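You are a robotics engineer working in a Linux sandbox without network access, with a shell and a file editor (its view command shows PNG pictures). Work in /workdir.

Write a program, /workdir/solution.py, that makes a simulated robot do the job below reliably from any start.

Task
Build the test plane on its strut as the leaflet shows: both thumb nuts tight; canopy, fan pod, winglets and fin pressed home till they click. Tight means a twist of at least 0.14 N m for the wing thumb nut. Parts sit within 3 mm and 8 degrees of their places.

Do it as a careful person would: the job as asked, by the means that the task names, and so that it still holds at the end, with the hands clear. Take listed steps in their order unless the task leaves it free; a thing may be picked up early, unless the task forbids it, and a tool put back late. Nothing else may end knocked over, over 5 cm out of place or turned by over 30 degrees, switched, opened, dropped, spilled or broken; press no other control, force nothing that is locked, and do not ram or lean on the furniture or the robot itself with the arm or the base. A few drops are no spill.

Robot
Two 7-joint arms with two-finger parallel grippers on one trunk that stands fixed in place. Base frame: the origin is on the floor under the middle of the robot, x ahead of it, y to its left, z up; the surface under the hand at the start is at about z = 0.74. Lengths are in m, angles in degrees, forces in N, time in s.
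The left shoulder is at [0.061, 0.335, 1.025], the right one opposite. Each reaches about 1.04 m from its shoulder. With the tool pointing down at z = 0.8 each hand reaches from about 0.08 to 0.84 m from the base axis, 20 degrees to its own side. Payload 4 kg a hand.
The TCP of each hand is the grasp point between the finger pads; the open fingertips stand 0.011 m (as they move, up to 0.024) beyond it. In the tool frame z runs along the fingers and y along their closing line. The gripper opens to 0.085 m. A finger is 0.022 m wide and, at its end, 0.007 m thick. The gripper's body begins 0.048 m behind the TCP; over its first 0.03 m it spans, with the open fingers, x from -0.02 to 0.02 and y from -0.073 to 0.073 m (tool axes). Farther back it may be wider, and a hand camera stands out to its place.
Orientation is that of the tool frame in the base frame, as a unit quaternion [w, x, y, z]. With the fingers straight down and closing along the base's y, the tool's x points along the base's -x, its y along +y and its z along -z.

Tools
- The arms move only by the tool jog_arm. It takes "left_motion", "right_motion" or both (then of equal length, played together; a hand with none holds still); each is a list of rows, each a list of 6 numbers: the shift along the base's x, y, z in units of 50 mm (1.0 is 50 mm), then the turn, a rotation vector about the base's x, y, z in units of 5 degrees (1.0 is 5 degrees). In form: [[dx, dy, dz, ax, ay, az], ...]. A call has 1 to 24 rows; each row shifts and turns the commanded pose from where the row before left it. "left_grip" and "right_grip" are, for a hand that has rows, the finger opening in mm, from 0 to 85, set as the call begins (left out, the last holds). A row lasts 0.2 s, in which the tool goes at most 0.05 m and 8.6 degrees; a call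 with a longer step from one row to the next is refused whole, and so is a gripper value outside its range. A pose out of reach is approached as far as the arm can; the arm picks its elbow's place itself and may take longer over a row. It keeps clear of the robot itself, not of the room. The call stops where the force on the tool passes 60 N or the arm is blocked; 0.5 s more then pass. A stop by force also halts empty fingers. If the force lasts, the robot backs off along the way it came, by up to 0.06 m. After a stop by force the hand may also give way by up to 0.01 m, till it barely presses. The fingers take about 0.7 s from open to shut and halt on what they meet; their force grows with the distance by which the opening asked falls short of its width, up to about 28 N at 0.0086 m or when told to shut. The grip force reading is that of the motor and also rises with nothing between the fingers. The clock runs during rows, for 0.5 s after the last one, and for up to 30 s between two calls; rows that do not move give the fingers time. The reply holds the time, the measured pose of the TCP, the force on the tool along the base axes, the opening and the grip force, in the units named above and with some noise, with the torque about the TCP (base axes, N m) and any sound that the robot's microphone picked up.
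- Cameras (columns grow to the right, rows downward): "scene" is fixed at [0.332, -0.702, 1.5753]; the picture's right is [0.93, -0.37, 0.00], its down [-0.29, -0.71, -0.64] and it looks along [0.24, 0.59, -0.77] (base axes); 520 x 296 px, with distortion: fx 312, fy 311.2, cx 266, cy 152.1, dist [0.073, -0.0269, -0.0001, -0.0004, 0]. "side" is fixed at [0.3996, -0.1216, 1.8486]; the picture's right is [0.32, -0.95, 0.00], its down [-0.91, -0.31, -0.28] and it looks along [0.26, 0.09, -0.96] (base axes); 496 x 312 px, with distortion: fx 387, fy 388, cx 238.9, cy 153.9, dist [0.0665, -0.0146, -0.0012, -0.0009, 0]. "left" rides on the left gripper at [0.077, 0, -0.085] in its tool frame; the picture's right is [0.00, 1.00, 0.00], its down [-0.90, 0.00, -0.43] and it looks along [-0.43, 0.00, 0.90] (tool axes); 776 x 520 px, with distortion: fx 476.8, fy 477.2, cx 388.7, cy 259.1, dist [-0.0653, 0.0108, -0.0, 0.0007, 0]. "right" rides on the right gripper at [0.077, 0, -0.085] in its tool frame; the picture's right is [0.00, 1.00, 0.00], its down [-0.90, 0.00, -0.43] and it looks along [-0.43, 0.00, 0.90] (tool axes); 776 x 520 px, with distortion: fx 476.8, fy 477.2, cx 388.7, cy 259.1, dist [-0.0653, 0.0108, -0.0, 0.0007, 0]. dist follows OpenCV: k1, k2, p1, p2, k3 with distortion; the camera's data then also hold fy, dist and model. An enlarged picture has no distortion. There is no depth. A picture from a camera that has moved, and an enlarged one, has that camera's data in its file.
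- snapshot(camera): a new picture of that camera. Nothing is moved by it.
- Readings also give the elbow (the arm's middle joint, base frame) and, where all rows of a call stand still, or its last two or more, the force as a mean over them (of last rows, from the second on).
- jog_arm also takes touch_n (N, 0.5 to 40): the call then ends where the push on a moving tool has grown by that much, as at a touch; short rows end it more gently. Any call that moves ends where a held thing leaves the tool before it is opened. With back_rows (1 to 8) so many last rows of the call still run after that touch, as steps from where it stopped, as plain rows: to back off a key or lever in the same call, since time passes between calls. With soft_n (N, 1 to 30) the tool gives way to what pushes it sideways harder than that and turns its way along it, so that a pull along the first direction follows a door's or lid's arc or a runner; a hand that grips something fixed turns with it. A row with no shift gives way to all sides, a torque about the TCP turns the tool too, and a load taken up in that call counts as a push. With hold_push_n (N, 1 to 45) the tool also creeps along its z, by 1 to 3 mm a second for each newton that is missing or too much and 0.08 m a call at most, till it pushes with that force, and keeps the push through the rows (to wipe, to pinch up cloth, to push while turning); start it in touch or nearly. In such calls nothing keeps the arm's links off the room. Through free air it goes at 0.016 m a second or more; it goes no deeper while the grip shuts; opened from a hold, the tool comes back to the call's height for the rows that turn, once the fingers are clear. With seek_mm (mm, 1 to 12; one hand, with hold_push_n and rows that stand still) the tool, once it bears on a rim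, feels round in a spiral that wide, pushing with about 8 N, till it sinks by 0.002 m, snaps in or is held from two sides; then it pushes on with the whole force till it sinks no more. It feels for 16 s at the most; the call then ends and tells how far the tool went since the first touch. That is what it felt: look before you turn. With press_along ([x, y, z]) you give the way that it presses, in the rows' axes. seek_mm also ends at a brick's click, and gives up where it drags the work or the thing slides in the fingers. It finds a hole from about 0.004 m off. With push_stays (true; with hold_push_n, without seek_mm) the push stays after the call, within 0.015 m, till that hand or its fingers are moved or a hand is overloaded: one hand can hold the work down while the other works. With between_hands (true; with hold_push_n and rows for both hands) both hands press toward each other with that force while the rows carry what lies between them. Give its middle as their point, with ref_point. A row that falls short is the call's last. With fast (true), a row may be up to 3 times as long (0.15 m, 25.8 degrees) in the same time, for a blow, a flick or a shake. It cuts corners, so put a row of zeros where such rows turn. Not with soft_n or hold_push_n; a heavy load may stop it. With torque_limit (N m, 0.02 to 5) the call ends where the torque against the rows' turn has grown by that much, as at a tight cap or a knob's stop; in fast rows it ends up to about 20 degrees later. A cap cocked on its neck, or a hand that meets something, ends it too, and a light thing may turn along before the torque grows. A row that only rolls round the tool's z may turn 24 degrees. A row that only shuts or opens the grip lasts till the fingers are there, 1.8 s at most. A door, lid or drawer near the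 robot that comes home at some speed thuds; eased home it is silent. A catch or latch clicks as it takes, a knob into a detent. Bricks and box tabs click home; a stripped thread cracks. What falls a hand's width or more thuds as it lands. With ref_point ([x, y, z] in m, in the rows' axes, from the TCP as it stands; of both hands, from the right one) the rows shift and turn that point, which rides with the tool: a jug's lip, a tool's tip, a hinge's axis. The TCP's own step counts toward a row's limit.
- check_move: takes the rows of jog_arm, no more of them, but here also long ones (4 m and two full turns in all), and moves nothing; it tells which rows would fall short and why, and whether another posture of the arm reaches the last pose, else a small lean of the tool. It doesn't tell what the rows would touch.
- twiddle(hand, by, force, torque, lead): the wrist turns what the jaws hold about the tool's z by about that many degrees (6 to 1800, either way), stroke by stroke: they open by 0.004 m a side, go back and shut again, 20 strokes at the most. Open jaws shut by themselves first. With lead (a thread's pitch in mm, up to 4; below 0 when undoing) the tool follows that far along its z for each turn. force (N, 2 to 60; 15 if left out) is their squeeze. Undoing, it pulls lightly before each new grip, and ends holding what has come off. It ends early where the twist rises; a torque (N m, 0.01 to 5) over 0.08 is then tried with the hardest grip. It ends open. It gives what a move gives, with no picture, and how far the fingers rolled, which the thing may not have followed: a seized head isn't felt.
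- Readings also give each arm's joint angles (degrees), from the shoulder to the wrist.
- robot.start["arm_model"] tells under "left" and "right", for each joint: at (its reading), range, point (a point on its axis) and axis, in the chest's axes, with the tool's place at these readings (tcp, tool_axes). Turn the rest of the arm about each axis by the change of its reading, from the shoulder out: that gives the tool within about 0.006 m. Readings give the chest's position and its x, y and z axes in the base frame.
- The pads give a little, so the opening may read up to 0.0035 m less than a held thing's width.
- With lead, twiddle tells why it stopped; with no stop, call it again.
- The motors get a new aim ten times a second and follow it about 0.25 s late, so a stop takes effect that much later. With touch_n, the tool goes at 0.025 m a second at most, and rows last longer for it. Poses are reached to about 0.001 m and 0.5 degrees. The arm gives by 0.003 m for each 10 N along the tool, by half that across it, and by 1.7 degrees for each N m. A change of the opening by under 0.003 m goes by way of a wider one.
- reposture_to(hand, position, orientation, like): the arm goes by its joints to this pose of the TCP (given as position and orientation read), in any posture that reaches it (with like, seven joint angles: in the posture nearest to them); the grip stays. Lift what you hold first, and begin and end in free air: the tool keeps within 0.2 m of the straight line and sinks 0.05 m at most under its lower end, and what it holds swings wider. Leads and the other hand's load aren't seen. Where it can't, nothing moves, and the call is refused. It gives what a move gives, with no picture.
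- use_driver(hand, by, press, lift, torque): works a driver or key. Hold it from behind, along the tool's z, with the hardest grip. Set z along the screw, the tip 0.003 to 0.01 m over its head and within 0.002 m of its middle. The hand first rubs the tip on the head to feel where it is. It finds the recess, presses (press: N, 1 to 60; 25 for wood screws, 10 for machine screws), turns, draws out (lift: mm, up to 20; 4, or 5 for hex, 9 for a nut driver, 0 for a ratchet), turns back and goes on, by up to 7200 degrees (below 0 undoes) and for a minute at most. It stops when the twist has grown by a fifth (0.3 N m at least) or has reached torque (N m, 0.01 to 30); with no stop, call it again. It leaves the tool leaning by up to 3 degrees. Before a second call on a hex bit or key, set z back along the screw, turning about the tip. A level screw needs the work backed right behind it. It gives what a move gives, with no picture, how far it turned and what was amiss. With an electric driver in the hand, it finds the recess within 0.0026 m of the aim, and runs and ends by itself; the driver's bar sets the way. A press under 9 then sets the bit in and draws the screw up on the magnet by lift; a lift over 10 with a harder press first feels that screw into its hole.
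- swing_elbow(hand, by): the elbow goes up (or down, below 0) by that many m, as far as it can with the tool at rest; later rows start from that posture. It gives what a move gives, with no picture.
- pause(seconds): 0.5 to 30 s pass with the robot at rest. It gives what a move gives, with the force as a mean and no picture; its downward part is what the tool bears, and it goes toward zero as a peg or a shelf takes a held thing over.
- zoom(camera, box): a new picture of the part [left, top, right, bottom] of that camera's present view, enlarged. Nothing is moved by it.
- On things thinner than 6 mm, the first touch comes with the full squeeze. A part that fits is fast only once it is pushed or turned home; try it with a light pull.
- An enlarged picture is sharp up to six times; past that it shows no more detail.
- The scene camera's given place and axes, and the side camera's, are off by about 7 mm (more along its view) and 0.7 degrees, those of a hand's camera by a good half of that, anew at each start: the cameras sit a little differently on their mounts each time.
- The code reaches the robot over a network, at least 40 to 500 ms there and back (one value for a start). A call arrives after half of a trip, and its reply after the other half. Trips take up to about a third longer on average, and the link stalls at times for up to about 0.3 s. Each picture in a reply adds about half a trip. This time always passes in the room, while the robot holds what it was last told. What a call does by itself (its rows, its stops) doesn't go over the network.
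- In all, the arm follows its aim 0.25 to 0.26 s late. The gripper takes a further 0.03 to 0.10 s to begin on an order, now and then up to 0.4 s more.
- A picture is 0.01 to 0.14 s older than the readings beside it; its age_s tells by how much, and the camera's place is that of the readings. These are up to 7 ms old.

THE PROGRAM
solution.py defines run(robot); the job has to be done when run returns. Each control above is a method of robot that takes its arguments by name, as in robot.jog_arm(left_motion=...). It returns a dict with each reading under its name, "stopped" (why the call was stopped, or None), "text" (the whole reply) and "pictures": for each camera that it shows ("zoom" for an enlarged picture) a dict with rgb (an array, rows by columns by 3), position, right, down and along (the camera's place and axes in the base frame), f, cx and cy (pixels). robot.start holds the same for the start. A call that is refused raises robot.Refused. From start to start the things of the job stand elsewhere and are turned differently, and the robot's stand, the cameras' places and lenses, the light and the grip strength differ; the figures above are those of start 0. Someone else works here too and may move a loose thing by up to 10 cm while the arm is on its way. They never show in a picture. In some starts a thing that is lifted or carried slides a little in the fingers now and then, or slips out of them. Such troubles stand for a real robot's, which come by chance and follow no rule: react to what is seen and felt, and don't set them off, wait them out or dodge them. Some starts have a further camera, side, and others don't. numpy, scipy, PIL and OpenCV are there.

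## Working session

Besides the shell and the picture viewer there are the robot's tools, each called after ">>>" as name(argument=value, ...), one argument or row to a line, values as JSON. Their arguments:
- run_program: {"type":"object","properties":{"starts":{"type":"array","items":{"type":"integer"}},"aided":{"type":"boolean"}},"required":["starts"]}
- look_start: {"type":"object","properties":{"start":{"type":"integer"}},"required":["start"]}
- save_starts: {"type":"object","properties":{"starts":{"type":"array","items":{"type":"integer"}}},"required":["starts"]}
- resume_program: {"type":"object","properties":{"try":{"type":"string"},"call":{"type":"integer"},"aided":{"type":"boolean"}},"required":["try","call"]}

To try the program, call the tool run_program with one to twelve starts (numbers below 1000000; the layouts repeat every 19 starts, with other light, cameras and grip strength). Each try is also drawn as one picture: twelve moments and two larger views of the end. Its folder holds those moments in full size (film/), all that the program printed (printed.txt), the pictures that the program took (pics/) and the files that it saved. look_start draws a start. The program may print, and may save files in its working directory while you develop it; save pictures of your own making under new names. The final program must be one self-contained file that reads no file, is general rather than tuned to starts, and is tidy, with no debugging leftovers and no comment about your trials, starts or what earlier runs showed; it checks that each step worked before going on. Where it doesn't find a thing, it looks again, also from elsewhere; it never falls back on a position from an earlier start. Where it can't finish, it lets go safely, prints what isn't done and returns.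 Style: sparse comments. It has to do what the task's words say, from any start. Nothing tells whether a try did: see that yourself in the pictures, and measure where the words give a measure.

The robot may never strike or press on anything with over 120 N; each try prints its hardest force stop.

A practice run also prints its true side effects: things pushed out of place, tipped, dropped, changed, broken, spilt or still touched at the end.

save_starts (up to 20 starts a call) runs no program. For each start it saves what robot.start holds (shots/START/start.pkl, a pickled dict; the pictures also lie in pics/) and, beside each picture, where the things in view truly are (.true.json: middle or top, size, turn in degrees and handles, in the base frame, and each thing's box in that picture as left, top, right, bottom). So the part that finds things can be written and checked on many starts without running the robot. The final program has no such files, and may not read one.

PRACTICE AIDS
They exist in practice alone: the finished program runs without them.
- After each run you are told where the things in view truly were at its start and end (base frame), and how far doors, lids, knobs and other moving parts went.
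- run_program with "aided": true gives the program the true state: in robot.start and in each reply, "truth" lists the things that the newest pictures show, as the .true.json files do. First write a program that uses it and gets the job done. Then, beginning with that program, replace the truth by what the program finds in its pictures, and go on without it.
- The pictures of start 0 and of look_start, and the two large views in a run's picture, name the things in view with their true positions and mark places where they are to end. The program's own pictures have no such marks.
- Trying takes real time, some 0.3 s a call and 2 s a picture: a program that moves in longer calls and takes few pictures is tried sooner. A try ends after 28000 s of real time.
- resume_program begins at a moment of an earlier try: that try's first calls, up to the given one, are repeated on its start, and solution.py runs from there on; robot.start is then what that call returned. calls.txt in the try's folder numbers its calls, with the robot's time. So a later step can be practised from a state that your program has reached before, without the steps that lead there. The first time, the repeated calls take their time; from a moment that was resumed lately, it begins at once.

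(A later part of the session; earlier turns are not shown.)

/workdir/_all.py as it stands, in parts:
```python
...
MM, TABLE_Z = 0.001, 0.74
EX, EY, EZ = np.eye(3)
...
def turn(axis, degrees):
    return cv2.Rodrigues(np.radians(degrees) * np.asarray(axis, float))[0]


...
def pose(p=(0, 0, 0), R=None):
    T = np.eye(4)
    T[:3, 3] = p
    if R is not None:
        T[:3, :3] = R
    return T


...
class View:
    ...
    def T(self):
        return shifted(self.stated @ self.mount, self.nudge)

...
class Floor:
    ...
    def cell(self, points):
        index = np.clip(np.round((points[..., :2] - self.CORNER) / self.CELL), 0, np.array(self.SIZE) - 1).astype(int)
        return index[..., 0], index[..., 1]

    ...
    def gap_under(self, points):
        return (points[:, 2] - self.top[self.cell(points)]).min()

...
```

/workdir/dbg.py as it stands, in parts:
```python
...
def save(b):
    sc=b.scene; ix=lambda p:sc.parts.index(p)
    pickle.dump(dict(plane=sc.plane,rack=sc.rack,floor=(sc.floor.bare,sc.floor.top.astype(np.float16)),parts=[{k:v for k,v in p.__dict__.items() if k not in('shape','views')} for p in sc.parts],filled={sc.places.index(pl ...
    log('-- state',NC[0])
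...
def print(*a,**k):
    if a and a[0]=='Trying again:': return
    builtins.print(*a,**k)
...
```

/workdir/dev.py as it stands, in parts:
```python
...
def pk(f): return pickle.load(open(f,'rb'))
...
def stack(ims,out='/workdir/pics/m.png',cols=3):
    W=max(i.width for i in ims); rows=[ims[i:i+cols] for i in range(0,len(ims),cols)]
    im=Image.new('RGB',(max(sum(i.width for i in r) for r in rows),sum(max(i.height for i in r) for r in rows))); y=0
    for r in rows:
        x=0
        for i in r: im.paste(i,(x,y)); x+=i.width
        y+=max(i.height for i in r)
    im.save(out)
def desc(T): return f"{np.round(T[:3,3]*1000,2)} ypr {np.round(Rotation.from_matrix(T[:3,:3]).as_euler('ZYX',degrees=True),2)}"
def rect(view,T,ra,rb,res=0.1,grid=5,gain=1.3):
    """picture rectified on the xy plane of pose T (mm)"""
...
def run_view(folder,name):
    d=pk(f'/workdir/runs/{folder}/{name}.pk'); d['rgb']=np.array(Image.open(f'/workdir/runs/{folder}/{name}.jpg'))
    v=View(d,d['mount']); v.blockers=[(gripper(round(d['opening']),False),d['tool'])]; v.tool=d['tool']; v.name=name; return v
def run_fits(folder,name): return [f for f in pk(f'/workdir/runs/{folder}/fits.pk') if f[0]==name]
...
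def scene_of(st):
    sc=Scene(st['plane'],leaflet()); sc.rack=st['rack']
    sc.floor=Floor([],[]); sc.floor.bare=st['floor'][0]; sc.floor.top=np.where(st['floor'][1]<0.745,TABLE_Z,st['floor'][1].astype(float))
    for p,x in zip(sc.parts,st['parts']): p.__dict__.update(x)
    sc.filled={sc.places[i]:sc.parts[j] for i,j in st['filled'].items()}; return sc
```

```bash
cd /workdir && sed -n 255,366p runs/036_start67/log.txt | cut -c1-230;  python3 - <<'E'
from PIL import Image
n=['v156','v170','v175','v201','v205','v216']
ims=[Image.open(f'runs/036_start67/{x}.jpg').resize((620,416)) for x in n]
W=Image.new('RGB',(1860,832))
for i,m in enumerate(ims): W.paste(m,((i%3)*620,(i//3)*416))
W.save('pics/m.png')
E
```

```text
   fit either_end tailplane score 0.98 n678 moved [-1.4 -0.8 -0.2] [ 1.2 16.9  0.1]
   fit either_end tailplane score 0.97 n678 moved [0.  0.  0.8] [ 0.  0. -0.]
   fit either_end tailplane score 0.53 n678 moved [ 0.  -0.   0.1] [-0.  -0.2  0. ]
   fit either_end tailplane score 0.52 n678 moved [0.  0.  0.7] [ 0.  -0.   0.1]
== MOVE tailplane left mount w40 sqTrue tilt 10/10 cost 0.5 from [510.4 407.7 740.8] [113.2   0.    0. ] to [ 624.5 -141.3  819.8] [90.  0.  0.]
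#153 t337 jog_ l motion=15 grip=54.0 -> [497.6 401.2 969.4] tilt10 F [0.1, 0.4, 0.4] w54.5 J [ 19. -10.]
#154 t339 repo l  -> [497.7 401.9 970.4] tilt10 F [0.8, 0.8, -0.1] w54.5 J [  2. -16.]
#155 t340 jog_ l motion=6 -> [499.1 402.1 834.9] tilt10 F [-1.3, -0.1, 0.5] w54.5 J [  1. -19.]
#156 picture v156 zoom
   fit check tailplane score 0.92 n928 moved [ 0.  -0.   0.1] [0.1 0.2 0. ]
   fit check tailplane score 0.91 n928 moved [0.  0.  0.8] [ 0.  0. -0.]
   alike 0.95 4504
#157 t345 jog_ l touch_n=4 motion=9 -> [507.1 406.2 767.3] tilt10 F [-0.5, 1.0, 0.2] w54.5 J [  2. -19.]
#158 t346 jog_ l touch_n=4 motion=2 -> [509.3 407.  764.5] tilt10 F [0.1, 0.3, 2.5] w54.5 J [  2. -19.]
#159 t347 jog_ l motion=1 -> [509.3 406.9 764.4] tilt10 F [0.2, 0.8, 3.9] w54.5 J [  2. -19.]
#160 t348 jog_ l motion=1 -> [509.3 406.9 764.4] tilt10 F [-0.1, 0.0, 3.8] w54.5 J [  2. -19.]
#161 t349 jog_ l motion=1 -> [508.4 406.3 764.3] tilt10 F [0.6, 0.6, 4.8] w54.5 J [  2. -19.]
#162 t351 jog_ l motion=3 grip=0.0 -> [508.2 406.  765.3] tilt10 F [0.1, 0.6, 7.5] w0.1 J [  2. -19.]
#163 t352 jog_ l motion=1 grip=54.0 -> [508.  406.  764.9] tilt10 F [0.6, 0.5, -1.7] w53.3 J [  2. -19.]
#164 t354 jog_ l motion=6 -> [497.7 401.4 835.1] tilt10 F [0.6, 0.6, -0.2] w53.3 J [  2. -18.]
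!! TROUBLE the fingers missed the tailplane
!! step the fingers missed the tailplane
-- state 164
#165 t357 jog_ l motion=7 grip=85.0 -> [513.1 407.5 970.7] tilt15 F [-0.2, 0.9, 0.7] w85.2 J [-5. 13.]
#166 t358 jog_ l motion=3 -> [513.  407.3 933.3] tilt15 F [0.3, 0.8, 0.4] w85.2 J [-5. 13.]
#167 picture v167 wide
  sightings tailplane 2 0 [[557.0, 471.0, 748.0]] true ([0.556, 0.473, 0.742], -75.0, 0)
  guesses [557. 471. 748.] [[0.91, 0.89], [0.89, 0.89]] 0.7s
#168 t363 jog_ l motion=14 grip=85.0 -> [559.2 507.  969.6] tilt5 F [0.3, -0.8, 0.5] w85.2 J [ 17. -59.]
#169 t365 jog_ l motion=4 -> [558.6 505.2 888.2] tilt5 F [-0.6, -0.3, 0.0] w85.2 J [ 16. -57.]
#170 picture v170 zoom
#171 t371 jog_ l motion=24 grip=85.0 -> [559.1 441.1 971.1] tilt5 F [-0.3, 0.2, -0.3] w85.2 J [-19.  74.]
#172 t372 jog_ l motion=2 grip=85.0 -> [558.7 434.4 969.7] tilt5 F [0.5, -0.3, 0.2] w85.2 J [-24.  86.]
#173 t374 repo l  -> [557.9 433.6 970.1] tilt5 F [0.1, 0.9, 0.0] w85.2 J [-1. 96.]
#174 t376 jog_ l motion=4 -> [558.5 435.2 888. ] tilt5 F [0.1, -0.5, -0.3] w85.2 J [-1. 95.]
#175 picture v175 zoom
  sightings tailplane 2 2 [[555.0, 471.0, 741.0]] true ([0.556, 0.473, 0.742], -75.0, 0)
  guesses [555. 471. 741.] [[0.9, 0.85], [0.88, 0.84]] 0.8s
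== FOUND tailplane [555.  472.2 743. ] up [-0.  0.  1.] tilt 0 score 0.96 alike 0.96 5.7s true ([0.556, 0.473, 0.742], -75.0, 0)
#176 t388 jog_ l motion=24 grip=85.0 -> [547.8 496.6 970.4] tilt5 F [-0.3, 0.1, 0.4] w85.2 J [ 36. -36.]
#177 t389 jog_ l motion=4 grip=85.0 -> [545.5 508.3 970.7] tilt5 F [0.0, 0.0, -0.4] w85.2 J [ 43. -62.]
#178 t392 repo l  -> [545.5 507.7 969.9] tilt5 F [0.7, 1.0, 0.9] w85.2 J [  1. -80.]
#179 t394 jog_ l motion=5 -> [544.9 507.2 871.4] tilt5 F [-0.7, 0.0, 0.6] w85.2 J [  2. -78.]
#180 picture v180 zoom
#181 t400 jog_ l motion=24 grip=85.0 -> [562.1 442.3 970. ] tilt5 F [0.1, 0.1, -0.3] w85.2 J [-34.  52.]
#182 t401 jog_ l motion=2 grip=85.0 -> [563.9 436.7 969.6] tilt5 F [-0.4, -0.2, 0.3] w85.2 J [-38.  65.]
#183 t404 repo l  -> [565.5 436.2 970.2] tilt5 F [-0.2, 0.0, -0.2] w85.2 J [-1. 82.]
#184 t406 jog_ l motion=5 -> [564.8 435.9 872.3] tilt5 F [0.2, 0.0, 0.0] w85.2 J [-1. 80.]
#185 picture v185 zoom
   fit either_end tailplane score 0.98 n678 moved [-0.2 -0.2  0. ] [0.1 0.1 0.1]
   fit either_end tailplane score 0.98 n678 moved [0.  0.  0.7] [ 0.  0. -0.]
   fit either_end tailplane score 0.54 n678 moved [ 0.  -0.   0.1] [-0.  -0.2 -0. ]
   fit either_end tailplane score 0.53 n678 moved [0.  0.  0.6] [ 0. -0.  0.]
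== MOVE tailplane left mount w40 sqTrue tilt 10/10 cost 1.5 from [555.2 472.  740.7] [105.3   0.    0. ] to [ 624.5 -141.3  819.8] [90.  0.  0.]
#186 t415 jog_ l motion=15 grip=54.0 -> [541.2 468.6 970.4] tilt10 F [1.2, -0.4, -0.4] w54.3 J [19. 10.]
#187 t416 repo l  -> [542.  468.3 969.6] tilt10 F [0.6, 0.5, -0.2] w54.3 J [1. 2.]
#188 t418 jog_ l motion=6 -> [542.1 468.6 834.4] tilt10 F [0.1, 0.5, 0.4] w54.3 J [1. 2.]
#189 picture v189 zoom
   fit check tailplane score 0.97 n928 moved [0.  0.  0.1] [ 0.1  0.  -0. ]
   fit check tailplane score 0.96 n928 moved [-0.  -0.   0.7] [ 0.  0. -0.]
   alike 0.95 4515
#190 t422 jog_ l touch_n=4 motion=9 -> [552.6 470.4 767.3] tilt10 F [-0.1, 0.0, 0.1] w54.3 J [1. 2.]
#191 t424 jog_ l touch_n=4 motion=2 -> [553.8 470.2 763.2] tilt10 F [-0.7, -0.4, -0.4] w54.3 J [1. 2.]
#192 t425 jog_ l motion=3 grip=0.0 -> [554.  470.6 764.1] tilt10 F [-0.2, -0.6, 3.2] w39.9 J [1. 2.]
#193 t430 jog_ l motion=22 -> [595.    8.1 969. ] tilt10 F [-1.4, -3.4, -0.8] w0.1 J [ -2. -40.] heard: thud, thud stopped in row 21 (left hand): the held thing left the tool; 
!! TROUBLE a part slipped out of the fingers
!! step a part slipped out of the fingers
-- state 193
#194 t431 jog_ l motion=2 grip=85.0 -> [595.9  11.5 970.2] tilt15 F [-0.5, -0.4, -0.3] w85.5 J [ -1. -40.]
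#195 t432 repo l  -> [597.3   8.7 969.9] tilt15 F [0.0, -0.6, -0.4] w85.3 J [ -1. -40.]
#196 t434 jog_ l motion=3 -> [597.5   9.7 935.1] tilt15 F [-0.7, -0.6, -0.6] w85.3 J [ -1. -40.]
#197 picture v197 wide
  sightings tailplane 2 0 [[714.0, -85.0, 748.0]] true ([0.717, -0.087, 0.742], 173.0, 180)
  guesses [714. -85. 748.] [[0.9, 0.89], [0.91, 0.9]] 0.7s
#198 t439 jog_ l motion=13 -> [ 299.6  328.9 1054.4] tilt0 F [-0.2, 0.6, 0.6] w85.3 J [ 7. -1.]
#199 t442 jog_ r motion=12 grip=85.0 -> [693.3 -52.9 971.2] tilt9 F [0.3, 0.9, -0.5] w85.0 J [-16.  59.]
#200 t443 jog_ r motion=4 -> [694.5 -53.7 881.5] tilt9 F [-0.7, 0.6, 0.5] w85.0 J [-15.  56.]
#201 picture v201 zoom
#202 t450 jog_ r motion=24 grip=85.0 -> [ 704.2 -118.3  969.3] tilt5 F [0.4, -0.1, 0.3] w85.0 J [ -4. -92.]
#203 t451 jog_ r motion=2 grip=85.0 -> [ 704.7 -123.7  969.9] tilt5 F [-0.3, 0.5, 0.0] w85.0 J [  -3. -106.]
#204 t452 jog_ r motion=4 -> [ 713.2 -121.   879.8] tilt5 F [-0.1, 0.0, 0.4] w85.0 J [  -2. -105.]
#205 picture v205 zoom
  sightings tailplane 2 2 [[715.0, -78.0, 748.0]] true ([0.717, -0.087, 0.742], 173.0, 180)
  guesses [715. -78. 748.] [[0.85, 0.85], [0.86, 0.85]] 1.2s
== FOUND tailplane [716.3 -87.7 742.7] up [ 0. -0.  1.] tilt 0 score 0.87 alike 0.96 7.2s true ([0.717, -0.087, 0.742], 173.0, 180)
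#206 t464 jog_ r motion=14 grip=85.0 -> [ 721.4 -101.9  969.8] tilt6 F [-0.1, -0.3, -0.4] w85.0 J [ -9. -27.]
#207 t466 jog_ r motion=5 -> [731.5 -98.6 875.5] tilt6 F [-0.7, -0.1, -0.2] w85.0 J [-12. -28.]
#208 picture v208 zoom
#209 t470 jog_ r motion=15 -> [ 297.5 -327.3 1053.8] tilt1 F [1.0, -0.4, -0.5] w85.0 J [-8.  2.]
#210 t474 jog_ l motion=13 grip=85.0 -> [713.5 -54.7 970.2] tilt17 F [-0.2, 0.4, 0.3] w85.3 J [  4. -44.]
#211 t476 jog_ l motion=5 -> [714.7 -52.6 871.2] tilt17 F [-0.2, 0.8, 0.5] w85.3 J [  3. -42.]
#212 picture v212 zoom
   fit either_end tailplane score 0.88 n670 moved [-0.3  0.1  0.7] [-0.3 -0.4  0.2]
   fit either_end tailplane score 0.81 n670 moved [-0.4 -0.1  0.1] [-0.   0.  -0.1]
   fit either_end tailplane score 0.50 n690 moved [-0.4 -0.   1.1] [0.1 0.3 0. ]
   fit either_end tailplane score 0.47 n690 moved [0.4 0.1 0.1] [ 0.  -0.  -0.1]
== MOVE tailplane right mount w40 sqTrue tilt 0/0 cost 0.0 from [715.6 -87.6 740.1] [-7.  0. -0.] to [ 624.5 -141.3  819.8] [90.  0.  0.]
#213 t486 jog_ l motion=16 -> [ 299.4  329.3 1054.6] tilt0 F [0.5, -0.2, 0.4] w85.3 J [ 8. -2.]
#214 t489 jog_ r motion=13 grip=54.0 -> [686.7 -95.9 971.9] tilt0 F [0.0, 0.8, 0.5] w54.6 J [   2. -117.]
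#215 t491 jog_ r motion=6 -> [715.5 -89.1 833.1] tilt0 F [-0.7, 1.0, -0.3] w54.6 J [   2. -116.]
#216 picture v216 zoom
   fit check tailplane score 0.87 n937 moved [0.7 0.1 1.5] [-0.3 -0.8 -0. ]
   fit check tailplane score 0.73 n936 moved [-0.5  0.   0.4] [-0.  0.  0.]
   alike 0.93 4376
#217 t496 jog_ r touch_n=4 motion=9 -> [715.  -87.1 767. ] tilt0 F [0.2, 0.4, -0.3] w54.6 J [   3. -116.]
#218 t498 jog_ r touch_n=4 motion=2 -> [715.3 -87.2 762.6] tilt0 F [-0.8, -0.5, 1.1] w54.6 J [   3. -116.]
#219 t499 jog_ r motion=3 grip=0.0 -> [715.5 -87.3 762.6] tilt0 F [0.8, 0.3, 0.5] w40.2 J [   3. -116.]
#220 t503 jog_ r motion=21 -> [ 666.  -111.9  969. ] tilt0 F [0.5, 1.3, 0.6] w0.0 J [ -3. -86.] heard: thud stopped in row 14 (right hand): the held thing left the tool; 
!! TROUBLE a part slipped out of the fingers
!! step a part slipped out of the fingers
```

View /workdir/pics/m.png

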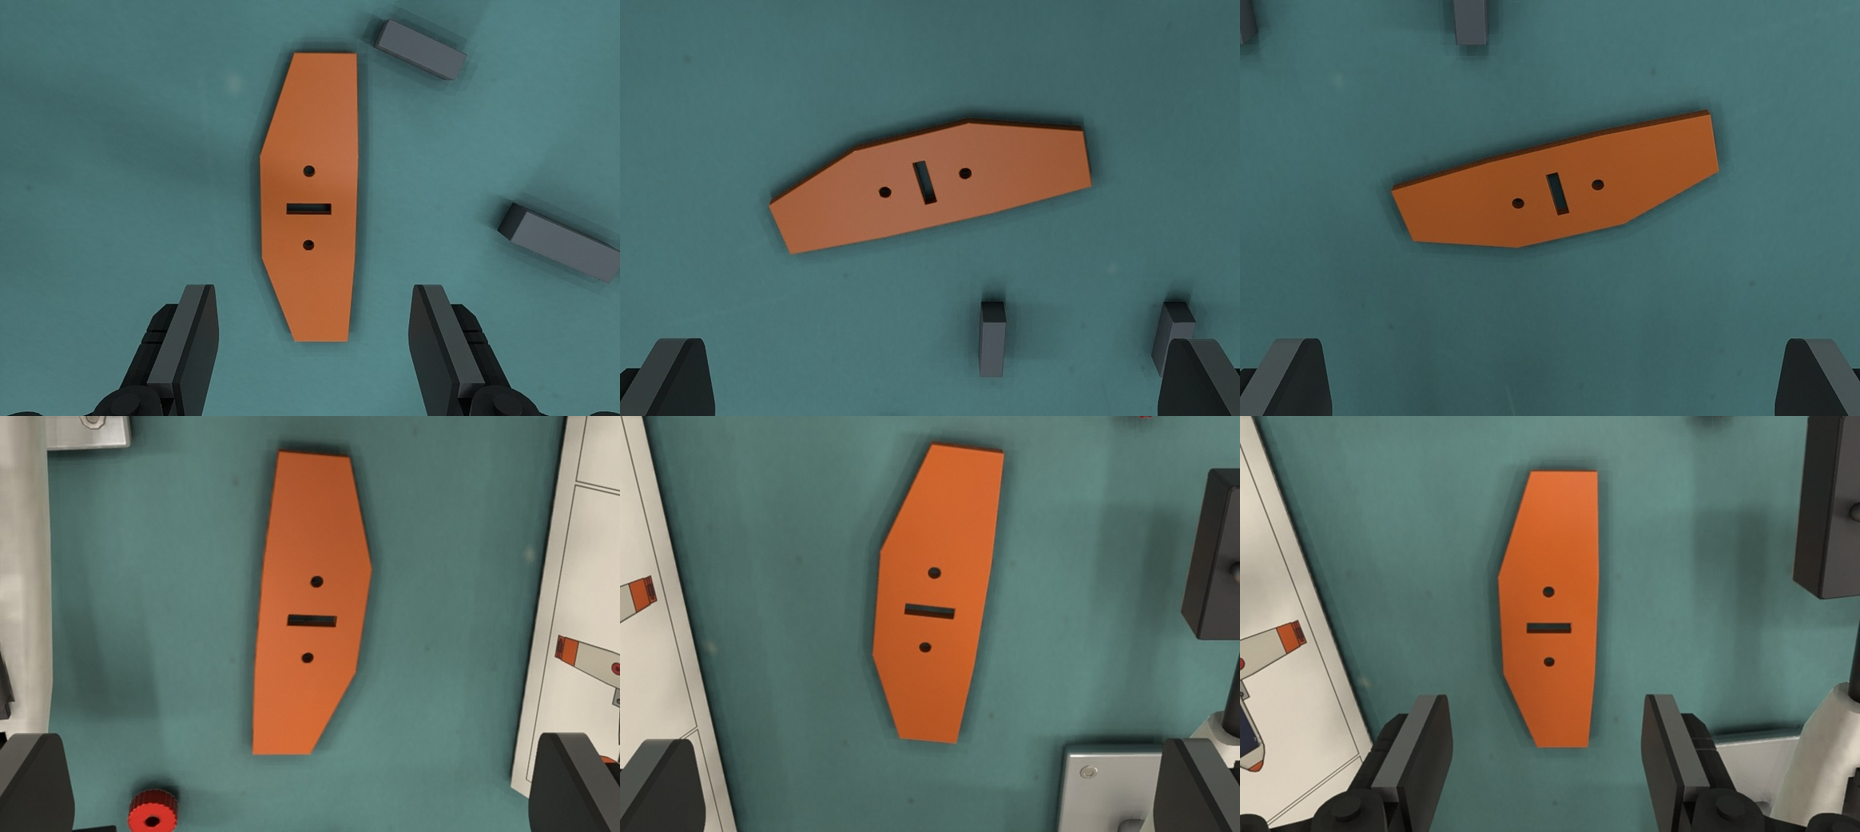

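```bash
cd /workdir && sed -n 70,200p dev.py; cat r3.py
```

```text
        step=np.linalg.solve(A.T@(A*w[:,None])+np.eye(len(step)),A.T@(w*r))
    return {**P,**{k:round(float(P[k]+prior*step[i]),2) for i,k in enumerate(keys)}}
def fingers(pic):
    R=Rotation.from_quat(np.roll(pic['quat'],-1)).as_matrix()
    return [(FING,pose(pic['tcp'],R))]
FING=Shape([box(15,(39,60),(-60,14)),box(15,(-60,-39),(-60,14))])
import json
NAMES={'nose weight':'nose weight','flight battery':'battery','receiver':'receiver','tail servo':'servo','main wing':'wing','tailplane':'tailplane','aerial':'aerial','canopy':'canopy','fan pod':'fan pod','tail fin':'fin','wing thumb nut':'thumb nut','winglet':'winglet'}
def load_views(folder,pat='*'):
    mounts={'left':np.eye(4),'right':np.eye(4)}; V={}
    for f in sorted(glob.glob(f'{folder}/{pat}.pkl')):
        n=f.split('/')[-1][:-4]
        if not n.startswith(('left','right')): continue
        d=pk(f); v=View(d,mounts[n.split('_')[0]]); v.tool=d['tool']; v.blockers=[(gripper(round(d['opening']),False),d['tool'])]; V[n]=v
    return V
def true_things(s):
    best=[]
    for f in glob.glob(f'/workdir/shots/{s%19}/pics/*.true.json'):
        t=json.load(open(f))['things']
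        if len(t)>len(best): best=t
    out=[]
    for t in best:
        if t['name'] in NAMES:
            n=NAMES[t['name']]; R=turn(EZ,t['yaw']+180); out.append((n,pose(np.array(t['centre'])-R@SHAPES[n].middle,R),t['tilt']))
    fin=[t for t in best if 'fin' in t['name']][0]['centre']
    return out,pose([fin[0]+0.04,fin[1]+0.278,0.82],turn(EZ,90))
def run_view(folder,name):
    d=pk(f'/workdir/runs/{folder}/{name}.pk'); d['rgb']=np.array(Image.open(f'/workdir/runs/{folder}/{name}.jpg'))
    v=View(d,d['mount']); v.blockers=[(gripper(round(d['opening']),False),d['tool'])]; v.tool=d['tool']; v.name=name; return v
def run_fits(folder,name): return [f for f in pk(f'/workdir/runs/{folder}/fits.pk') if f[0]==name]
def shape_of(k): return FUSELAGE if k in('joined','fuselage') else RACK if k=='rack' else SHAPES[k]
def survey_of(folder):
    st=pk(sorted(glob.glob(f'/workdir/runs/{folder}/state*.pk'))[0]); first=int(sorted(glob.glob(f'/workdir/runs/{folder}/state*.pk'))[0][-6:-3]); V=[]
    for f in sorted(glob.glob(f'/workdir/runs/{folder}/v*.pk')):
        n=f.split('/')[-1][:-3]
        if int(n[1:])<=first:
            v=run_view(folder,n); m,o,_=st['hands'][pk(f)['side']=='right']; v.mount=m; v.stated=shifted(v.stated,-o); V.append(v)
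    return st,V
def scene_of(st):
    sc=Scene(st['plane'],leaflet()); sc.rack=st['rack']
    sc.floor=Floor([],[]); sc.floor.bare=st['floor'][0]; sc.floor.top=np.where(st['floor'][1]<0.745,TABLE_Z,st['floor'][1].astype(float))
    for p,x in zip(sc.parts,st['parts']): p.__dict__.update(x)
    sc.filled={sc.places[i]:sc.parts[j] for i,j in st['filled'].items()}; return sc
from dev import *
folder,name=sys.argv[1:3]
v=run_view(folder,name); ims=[overlay(v,[(SHAPES['wing'],pose([9,9,9]))],crop=False,size=700)] if 0 else [Image.fromarray(v.rgb).resize((700,469))]
for f in run_fits(folder,name):
    print(f[1],f[4],desc(f[2]),desc(f[3]))
    if f[1]!='joined':
        if f[4]!='slid': ims.append(overlay(v,[(shape_of(f[1]),f[2])],size=450,gain=2))
        ims.append(overlay(v,[(shape_of(f[1]),f[3])],size=450,gain=2))
stack(ims,cols=4)
```

```bash
cd /workdir && cat > t1.py <<'E'
from dev import *
ims=[]
for n in ['v180','v185','v208','v212']:
    v=run_view('036_start67',n); first={'v185':'v180','v212':'v208'}.get(n,n)
    fs=run_fits('036_start67',first); T=fs[1][3] if n in('v180','v185') else fs[0][3]
    fs=[f for f in fs]; T=fs[-4][3] if len(fs)>=4 else fs[0][3]
    print(n,[desc(f[3]) for f in fs])
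    ims.append(rect(v,T@pose([0,0,4.5*MM])@pose(R=turn(EZ,90)),(-70,70),(-28,28),res=0.075,grid=10,gain=1.3))
stack(ims[:2],cols=1,out='pics/m.png'); stack(ims[2:],cols=1,out='pics/m2.png')
E
python3 t1.py
```

```text
v180 ['[555.16 472.01 740.8 ] ypr [1.053e+02 9.000e-02 8.000e-02]', '[555.16 472.02 740.73] ypr [105.29   0.     0.  ]', '[555.16 472.01 740.81] ypr [-7.474e+01 -1.600e-01 -1.000e-02]', '[555.17 471.99 740.6 ] ypr [-74.69  -0.     0.  ]']
v185 ['[555.16 472.01 740.8 ] ypr [1.053e+02 9.000e-02 8.000e-02]', '[555.16 472.02 740.73] ypr [105.29   0.     0.  ]', '[555.16 472.01 740.81] ypr [-7.474e+01 -1.600e-01 -1.000e-02]', '[555.17 471.99 740.6 ] ypr [-74.69  -0.     0.  ]']
v208 ['[716.02 -87.57 741.15] ypr [-6.87 -0.38 -0.27]', '[715.62 -87.59 740.08] ypr [-6.99  0.   -0.  ]', '[716.03 -87.61 741.16] ypr [1.7301e+02 3.2000e-01 7.0000e-02]', '[715.62 -87.68 740.08] ypr [172.95  -0.     0.  ]']
v212 ['[716.02 -87.57 741.15] ypr [-6.87 -0.38 -0.27]', '[715.62 -87.59 740.08] ypr [-6.99  0.   -0.  ]', '[716.03 -87.61 741.16] ypr [1.7301e+02 3.2000e-01 7.0000e-02]', '[715.62 -87.68 740.08] ypr [172.95  -0.     0.  ]']
```

View /workdir/pics/m.png

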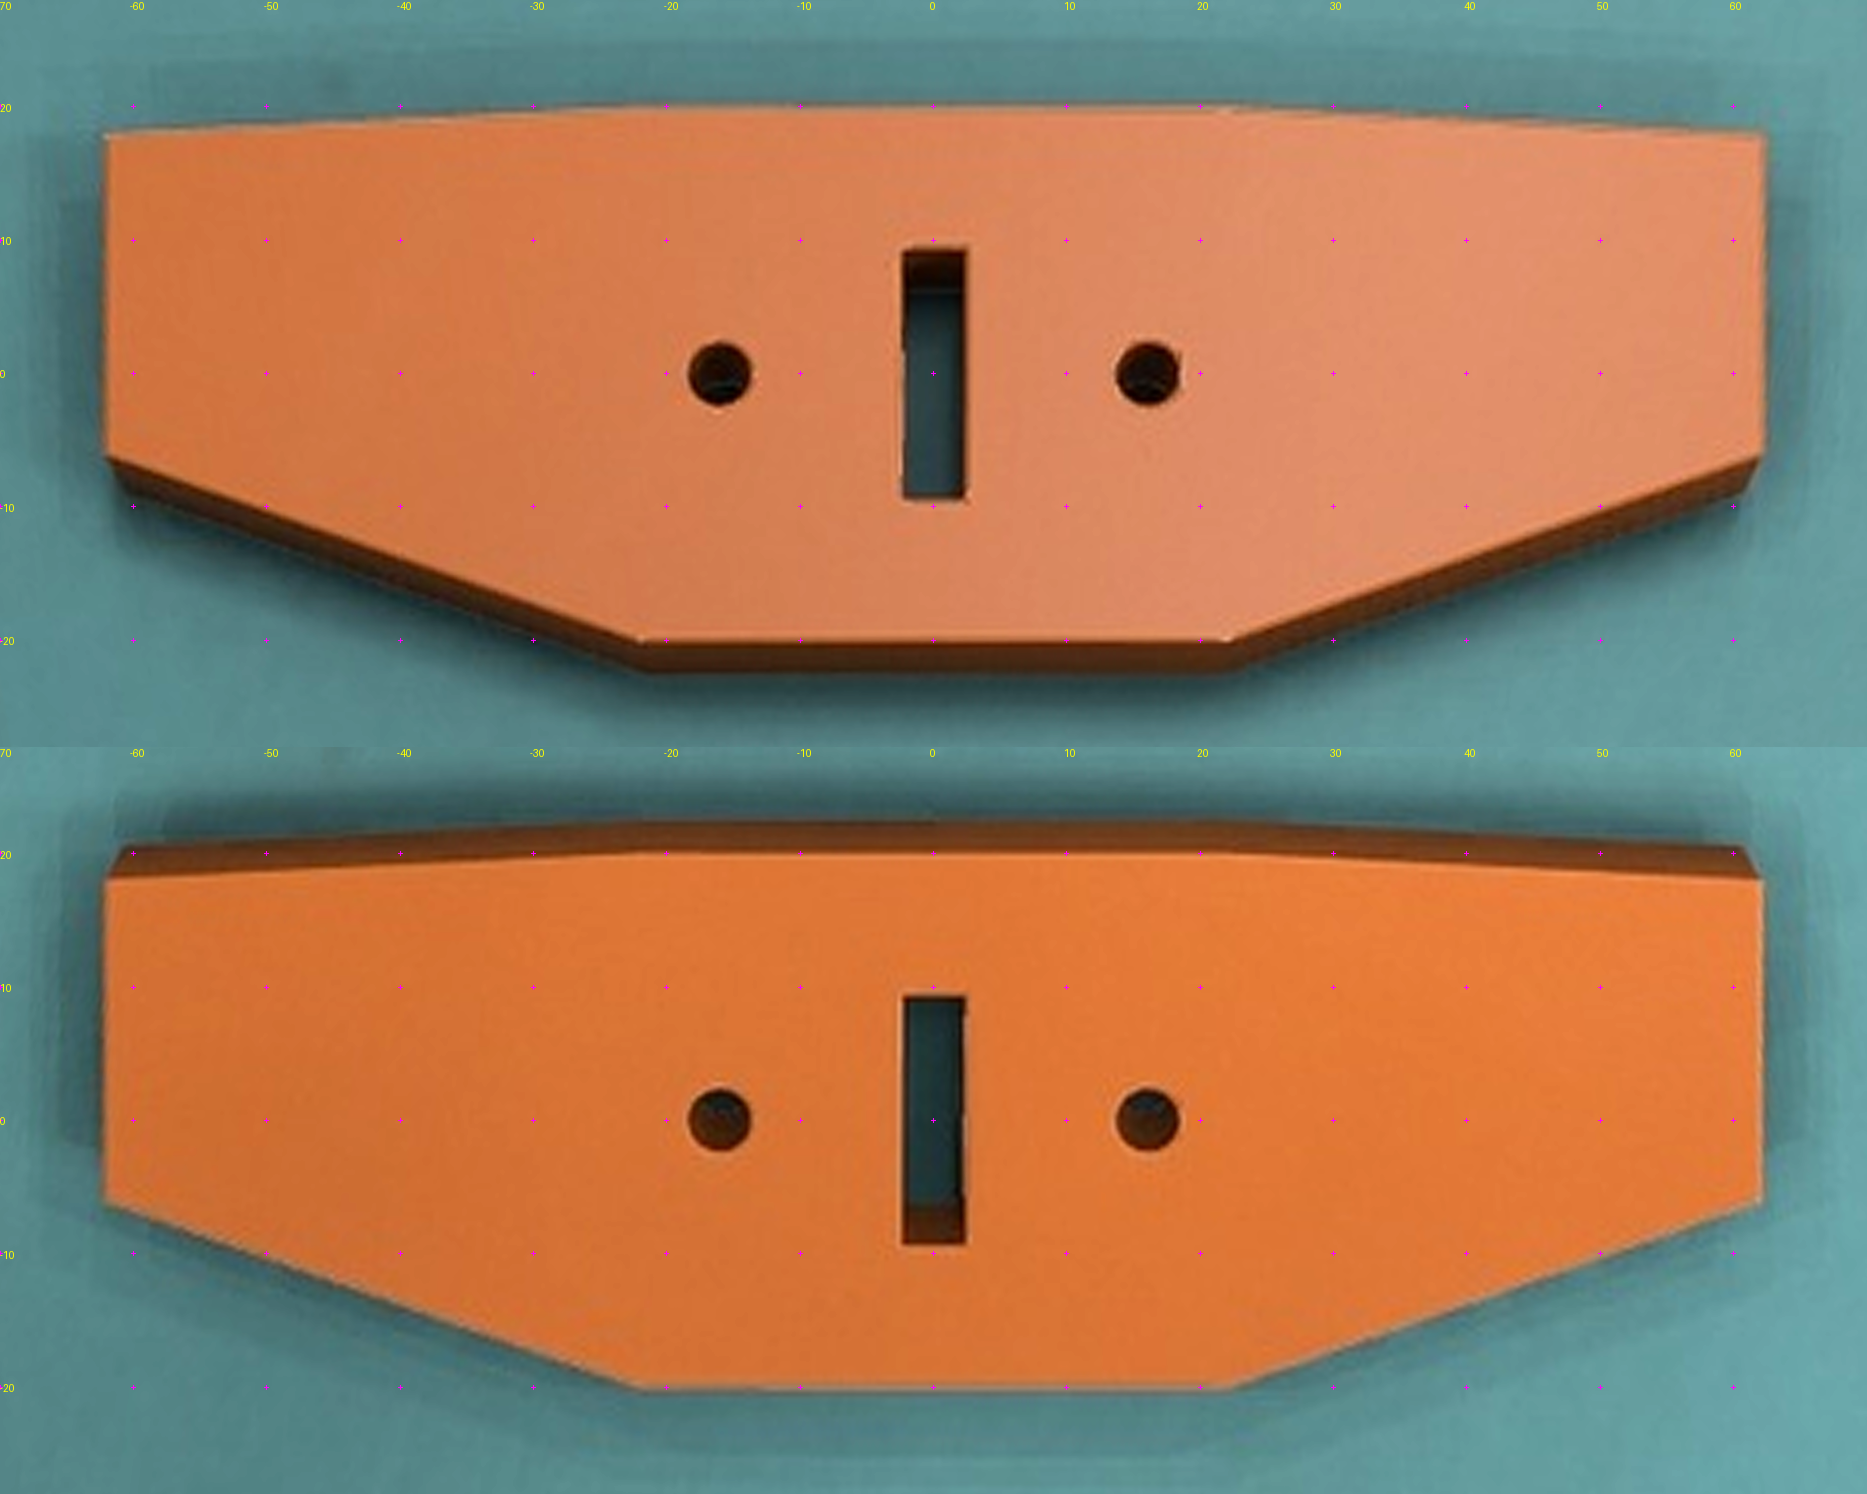

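View /workdir/pics/m2.png

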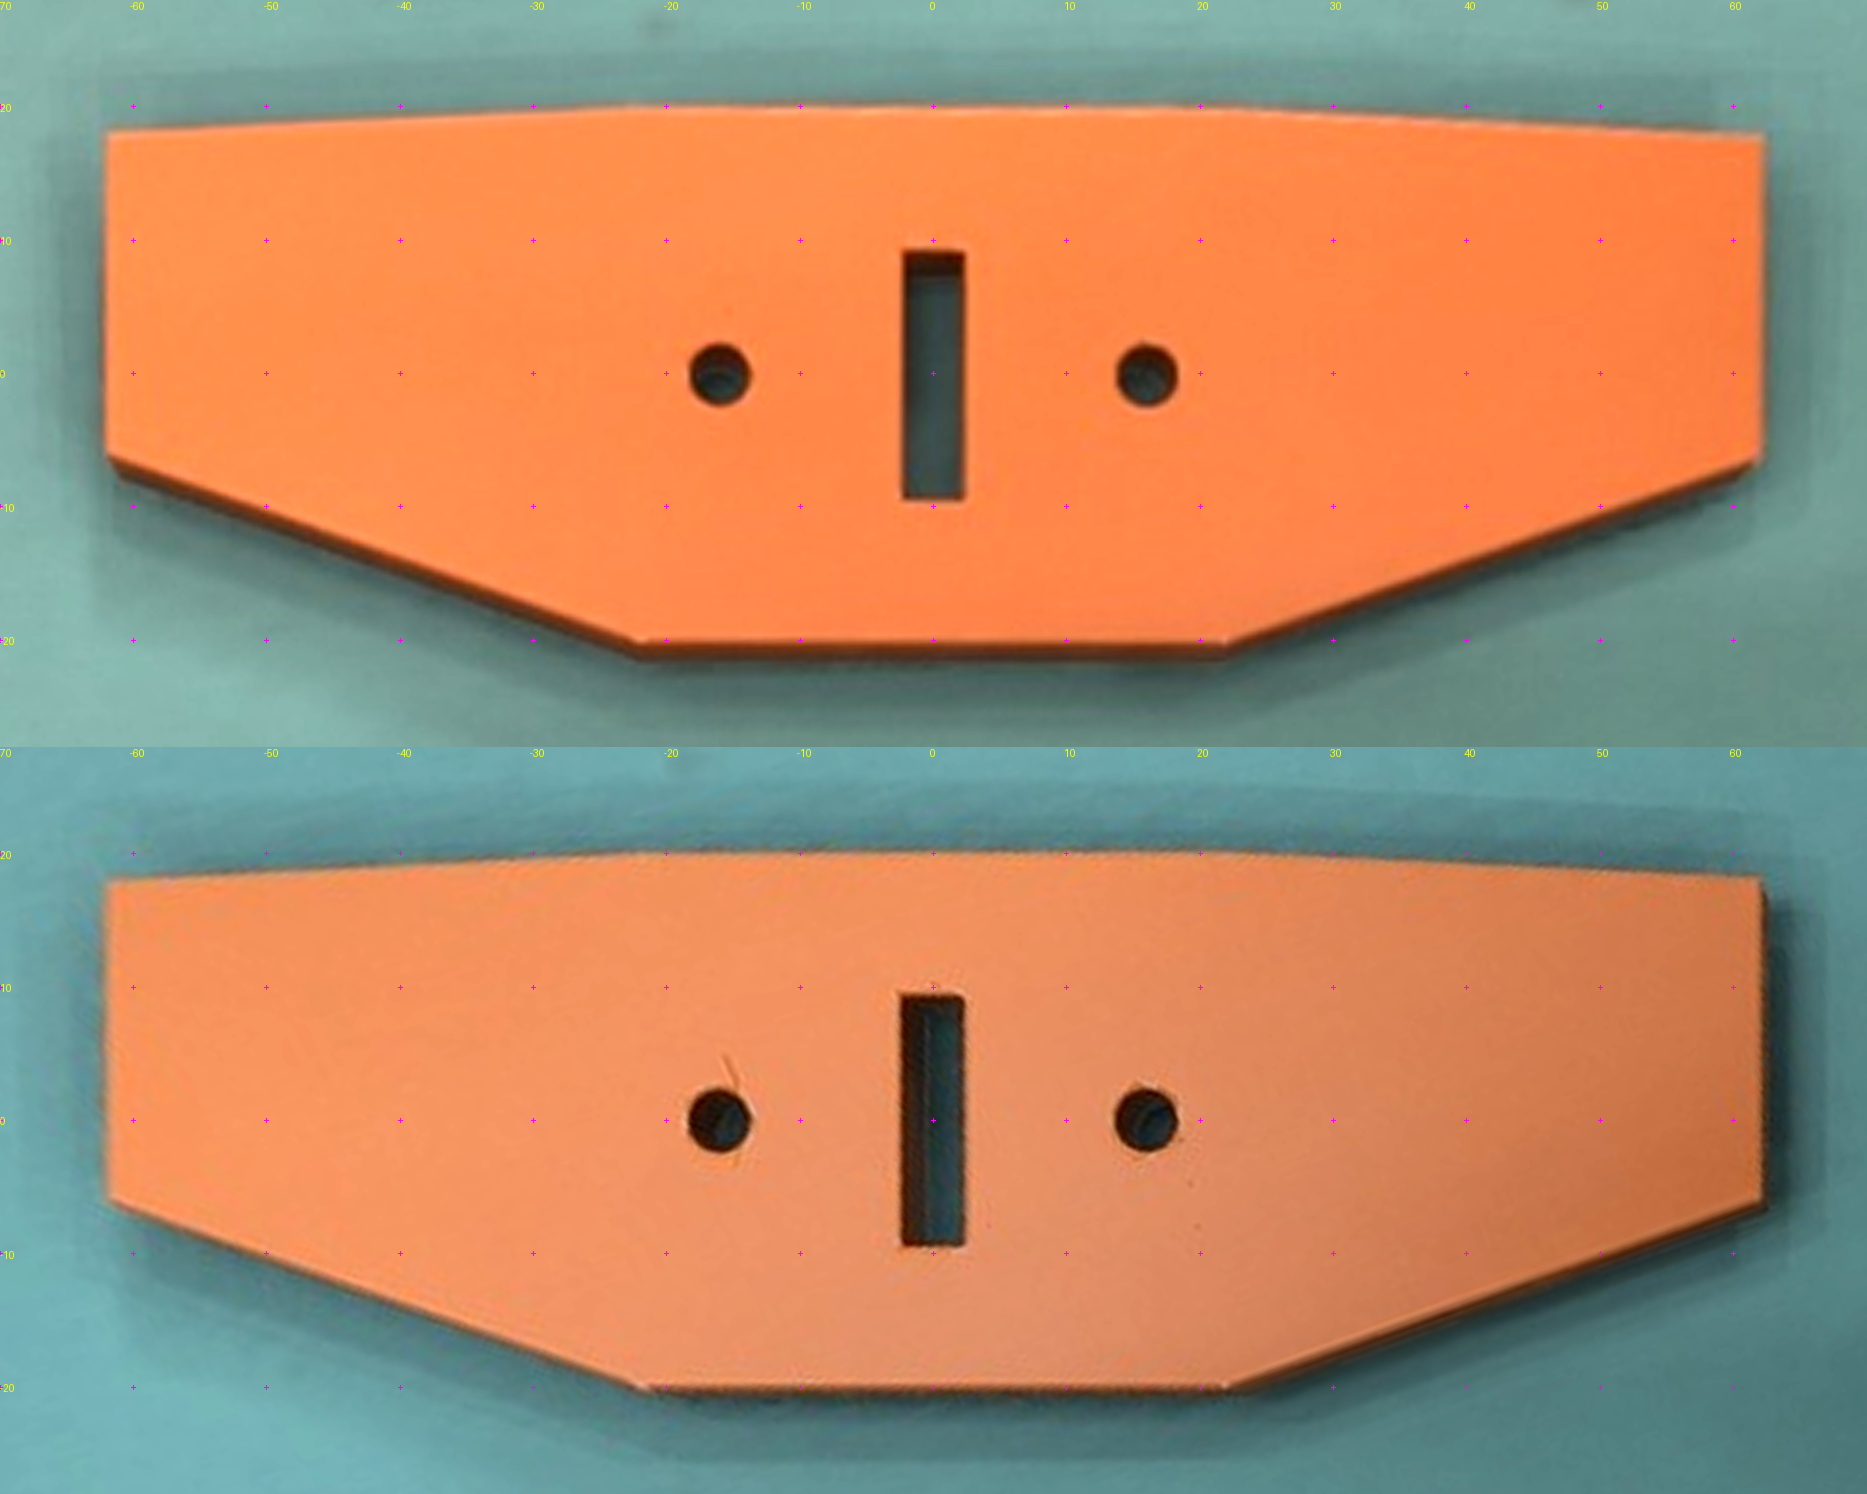

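```bash
cd /workdir && cp -r src old/src_036 && cat > t1.py <<'E'
from dev import *
st=pk('runs/036_start65/state049.pk'); sc=scene_of(st)
c=np.array([0.942,-0.183,0.748])
for n in ['v056','v060','v067','v071','v064','v074']:
    v=run_view('036_start65',n); s=np.linspace(c,v.T[:3,3],30)[5:]
    print(n,np.round(v.T[:3,3]*1000),round(sc.floor.gap_under(s)*1000))
f=sc.floor
im=np.clip((f.top-TABLE_Z)*800,0,255).astype(np.uint8); im=np.dstack([im,f.bare*100+im//2,im]).astype(np.uint8)
i,j=f.cell(c); im[i-1:i+2,j-1:j+2]=(255,255,0)
Image.fromarray(im[::-1,::-1]).resize((1800,870),Image.NEAREST).save('pics/m.png')
p=[p for p in sc.parts if p.kind=='nose weight'][0]
E
python3 t1.py; cat ed.py; cat sim_rec.py | head -60
```

```text
v056 [849. -95. 917.] 22
v060 [ 856. -302.  899.] 34
v067 [849. -96. 907.] 15
v071 [ 860. -303.  891.] 33
v064 [ 745.  -81. 1002.] 52
v074 [ 772. -332.  999.] 51
def sub(f,a,b):
    f='/workdir/'+f
    s=open(f).read(); assert s.count(a)==1,(f,a[:60],s.count(a)); open(f,'w').write(s.replace(a,b))
def cut(f,a,z,b):
    """replace from a up to (not including) z"""
    f='/workdir/'+f
    s=open(f).read(); assert s.count(a)==1,(f,a[:60],s.count(a)); i=s.index(a); j=s.index(z,i+1) if z else len(s); open(f,'w').write(s[:i]+b+s[j:])
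from sim_plan import *
def U(*v): return unit(np.array(v,float))
CASES={'nose weight':[U(1,0,0)],'battery':[U(0,1,0),U(1,0,0),U(0,0,-1)],'receiver':[U(1,0,0),U(0,1,0),U(0,0,-1)],'servo':[U(0,1,0),U(1,0,.3),U(-.5,0,-1)],
'canopy':[U(0,1,0),U(0,0,-1)],'thumb nut':[U(1,0,0),U(0,0,-1)],'winglet':[U(0,1,0),U(0,-1,0)],'fan pod':[U(0,.9,.42),U(1,0,0),U(0,0,-1)],'aerial':[U(1,0,-.06)],'fin':[U(0,1,0),U(0,-1,0)]}
def settle_up(kind,up):
    return up
def trial(kind,up,rng):
    s=rng.integers(19); sc,hands=world(s); pl=Planner(sc,hands)
    places=[p for p in sc.places if p.kind==kind]; place=places[-1 if kind=='winglet' else rng.integers(len(places))]
    for q in sc.places:
        p=[p for p in sc.parts if p.kind==q.kind and not p.mounted][0]
        if q is place: break
        p.T=sc.seat(q); p.mounted=True; sc.filled[q]=p
    for o in sc.parts:
        if o.kind==kind and o is not p and not o.mounted: o.T=None
    room=sc.floor.room(sc.things([p]))
    while True:
        u=rng.random(); pt=p.centre*u+sc.seat(place)[:3,3]*(1-u)+rng.normal(0,0.06,3)
        if room[sc.floor.cell(pt)]>p.shape.radius*0.8: break
    p.T=p.shape.resting(up,rng.random()*360,pt); p.depth=0; out=[]
    for k in range(6):
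        c=pl.choose(place)
        if not c: return 'FAIL',f'{s} {np.round(pt[:2],2)} '+'|'.join(out)
        q,m=c; out.append((q.kind+' ')*(q is not p)+tell(m,q)); 
        if m.offset is not None and m.place is place: return k+1,'|'.join(out)
        q.T=q.shape.landed(m.landing,settle_up(q.kind,m.landing[2,:3])) if m.offset is None else m.landing; q.depth=0 if m.offset is None else RACK_DEPTH
    return 'LOOP',f'{s} {np.round(pt[:2],2)} '+'|'.join(out)
if __name__=='__main__':
  Move.place=property(lambda m:PL[0]) if not hasattr(Move,'place') and 'place' not in Move.__init__.__code__.co_varnames else None
  PL=[None]; _ch=Planner.choose
  def ch(s,place): PL[0]=place; return _ch(s,place)
  Planner.choose=ch
  if Move.place is None: del Move.place
  n=int(sys.argv[2]); verbose=len(sys.argv)>3
  for kind in sys.argv[1].split(','):
    for up in CASES[kind]:
        rng=np.random.default_rng(1); t0=time.time(); r=[trial(kind,up,rng) for _ in range(n)]
        print(kind,np.round(up,1),[a for a,_ in r],f'{(time.time()-t0)/n:.0f}s',flush=True)
        for a,b in r:
            if verbose or isinstance(a,str): print('    ',a,b)
```

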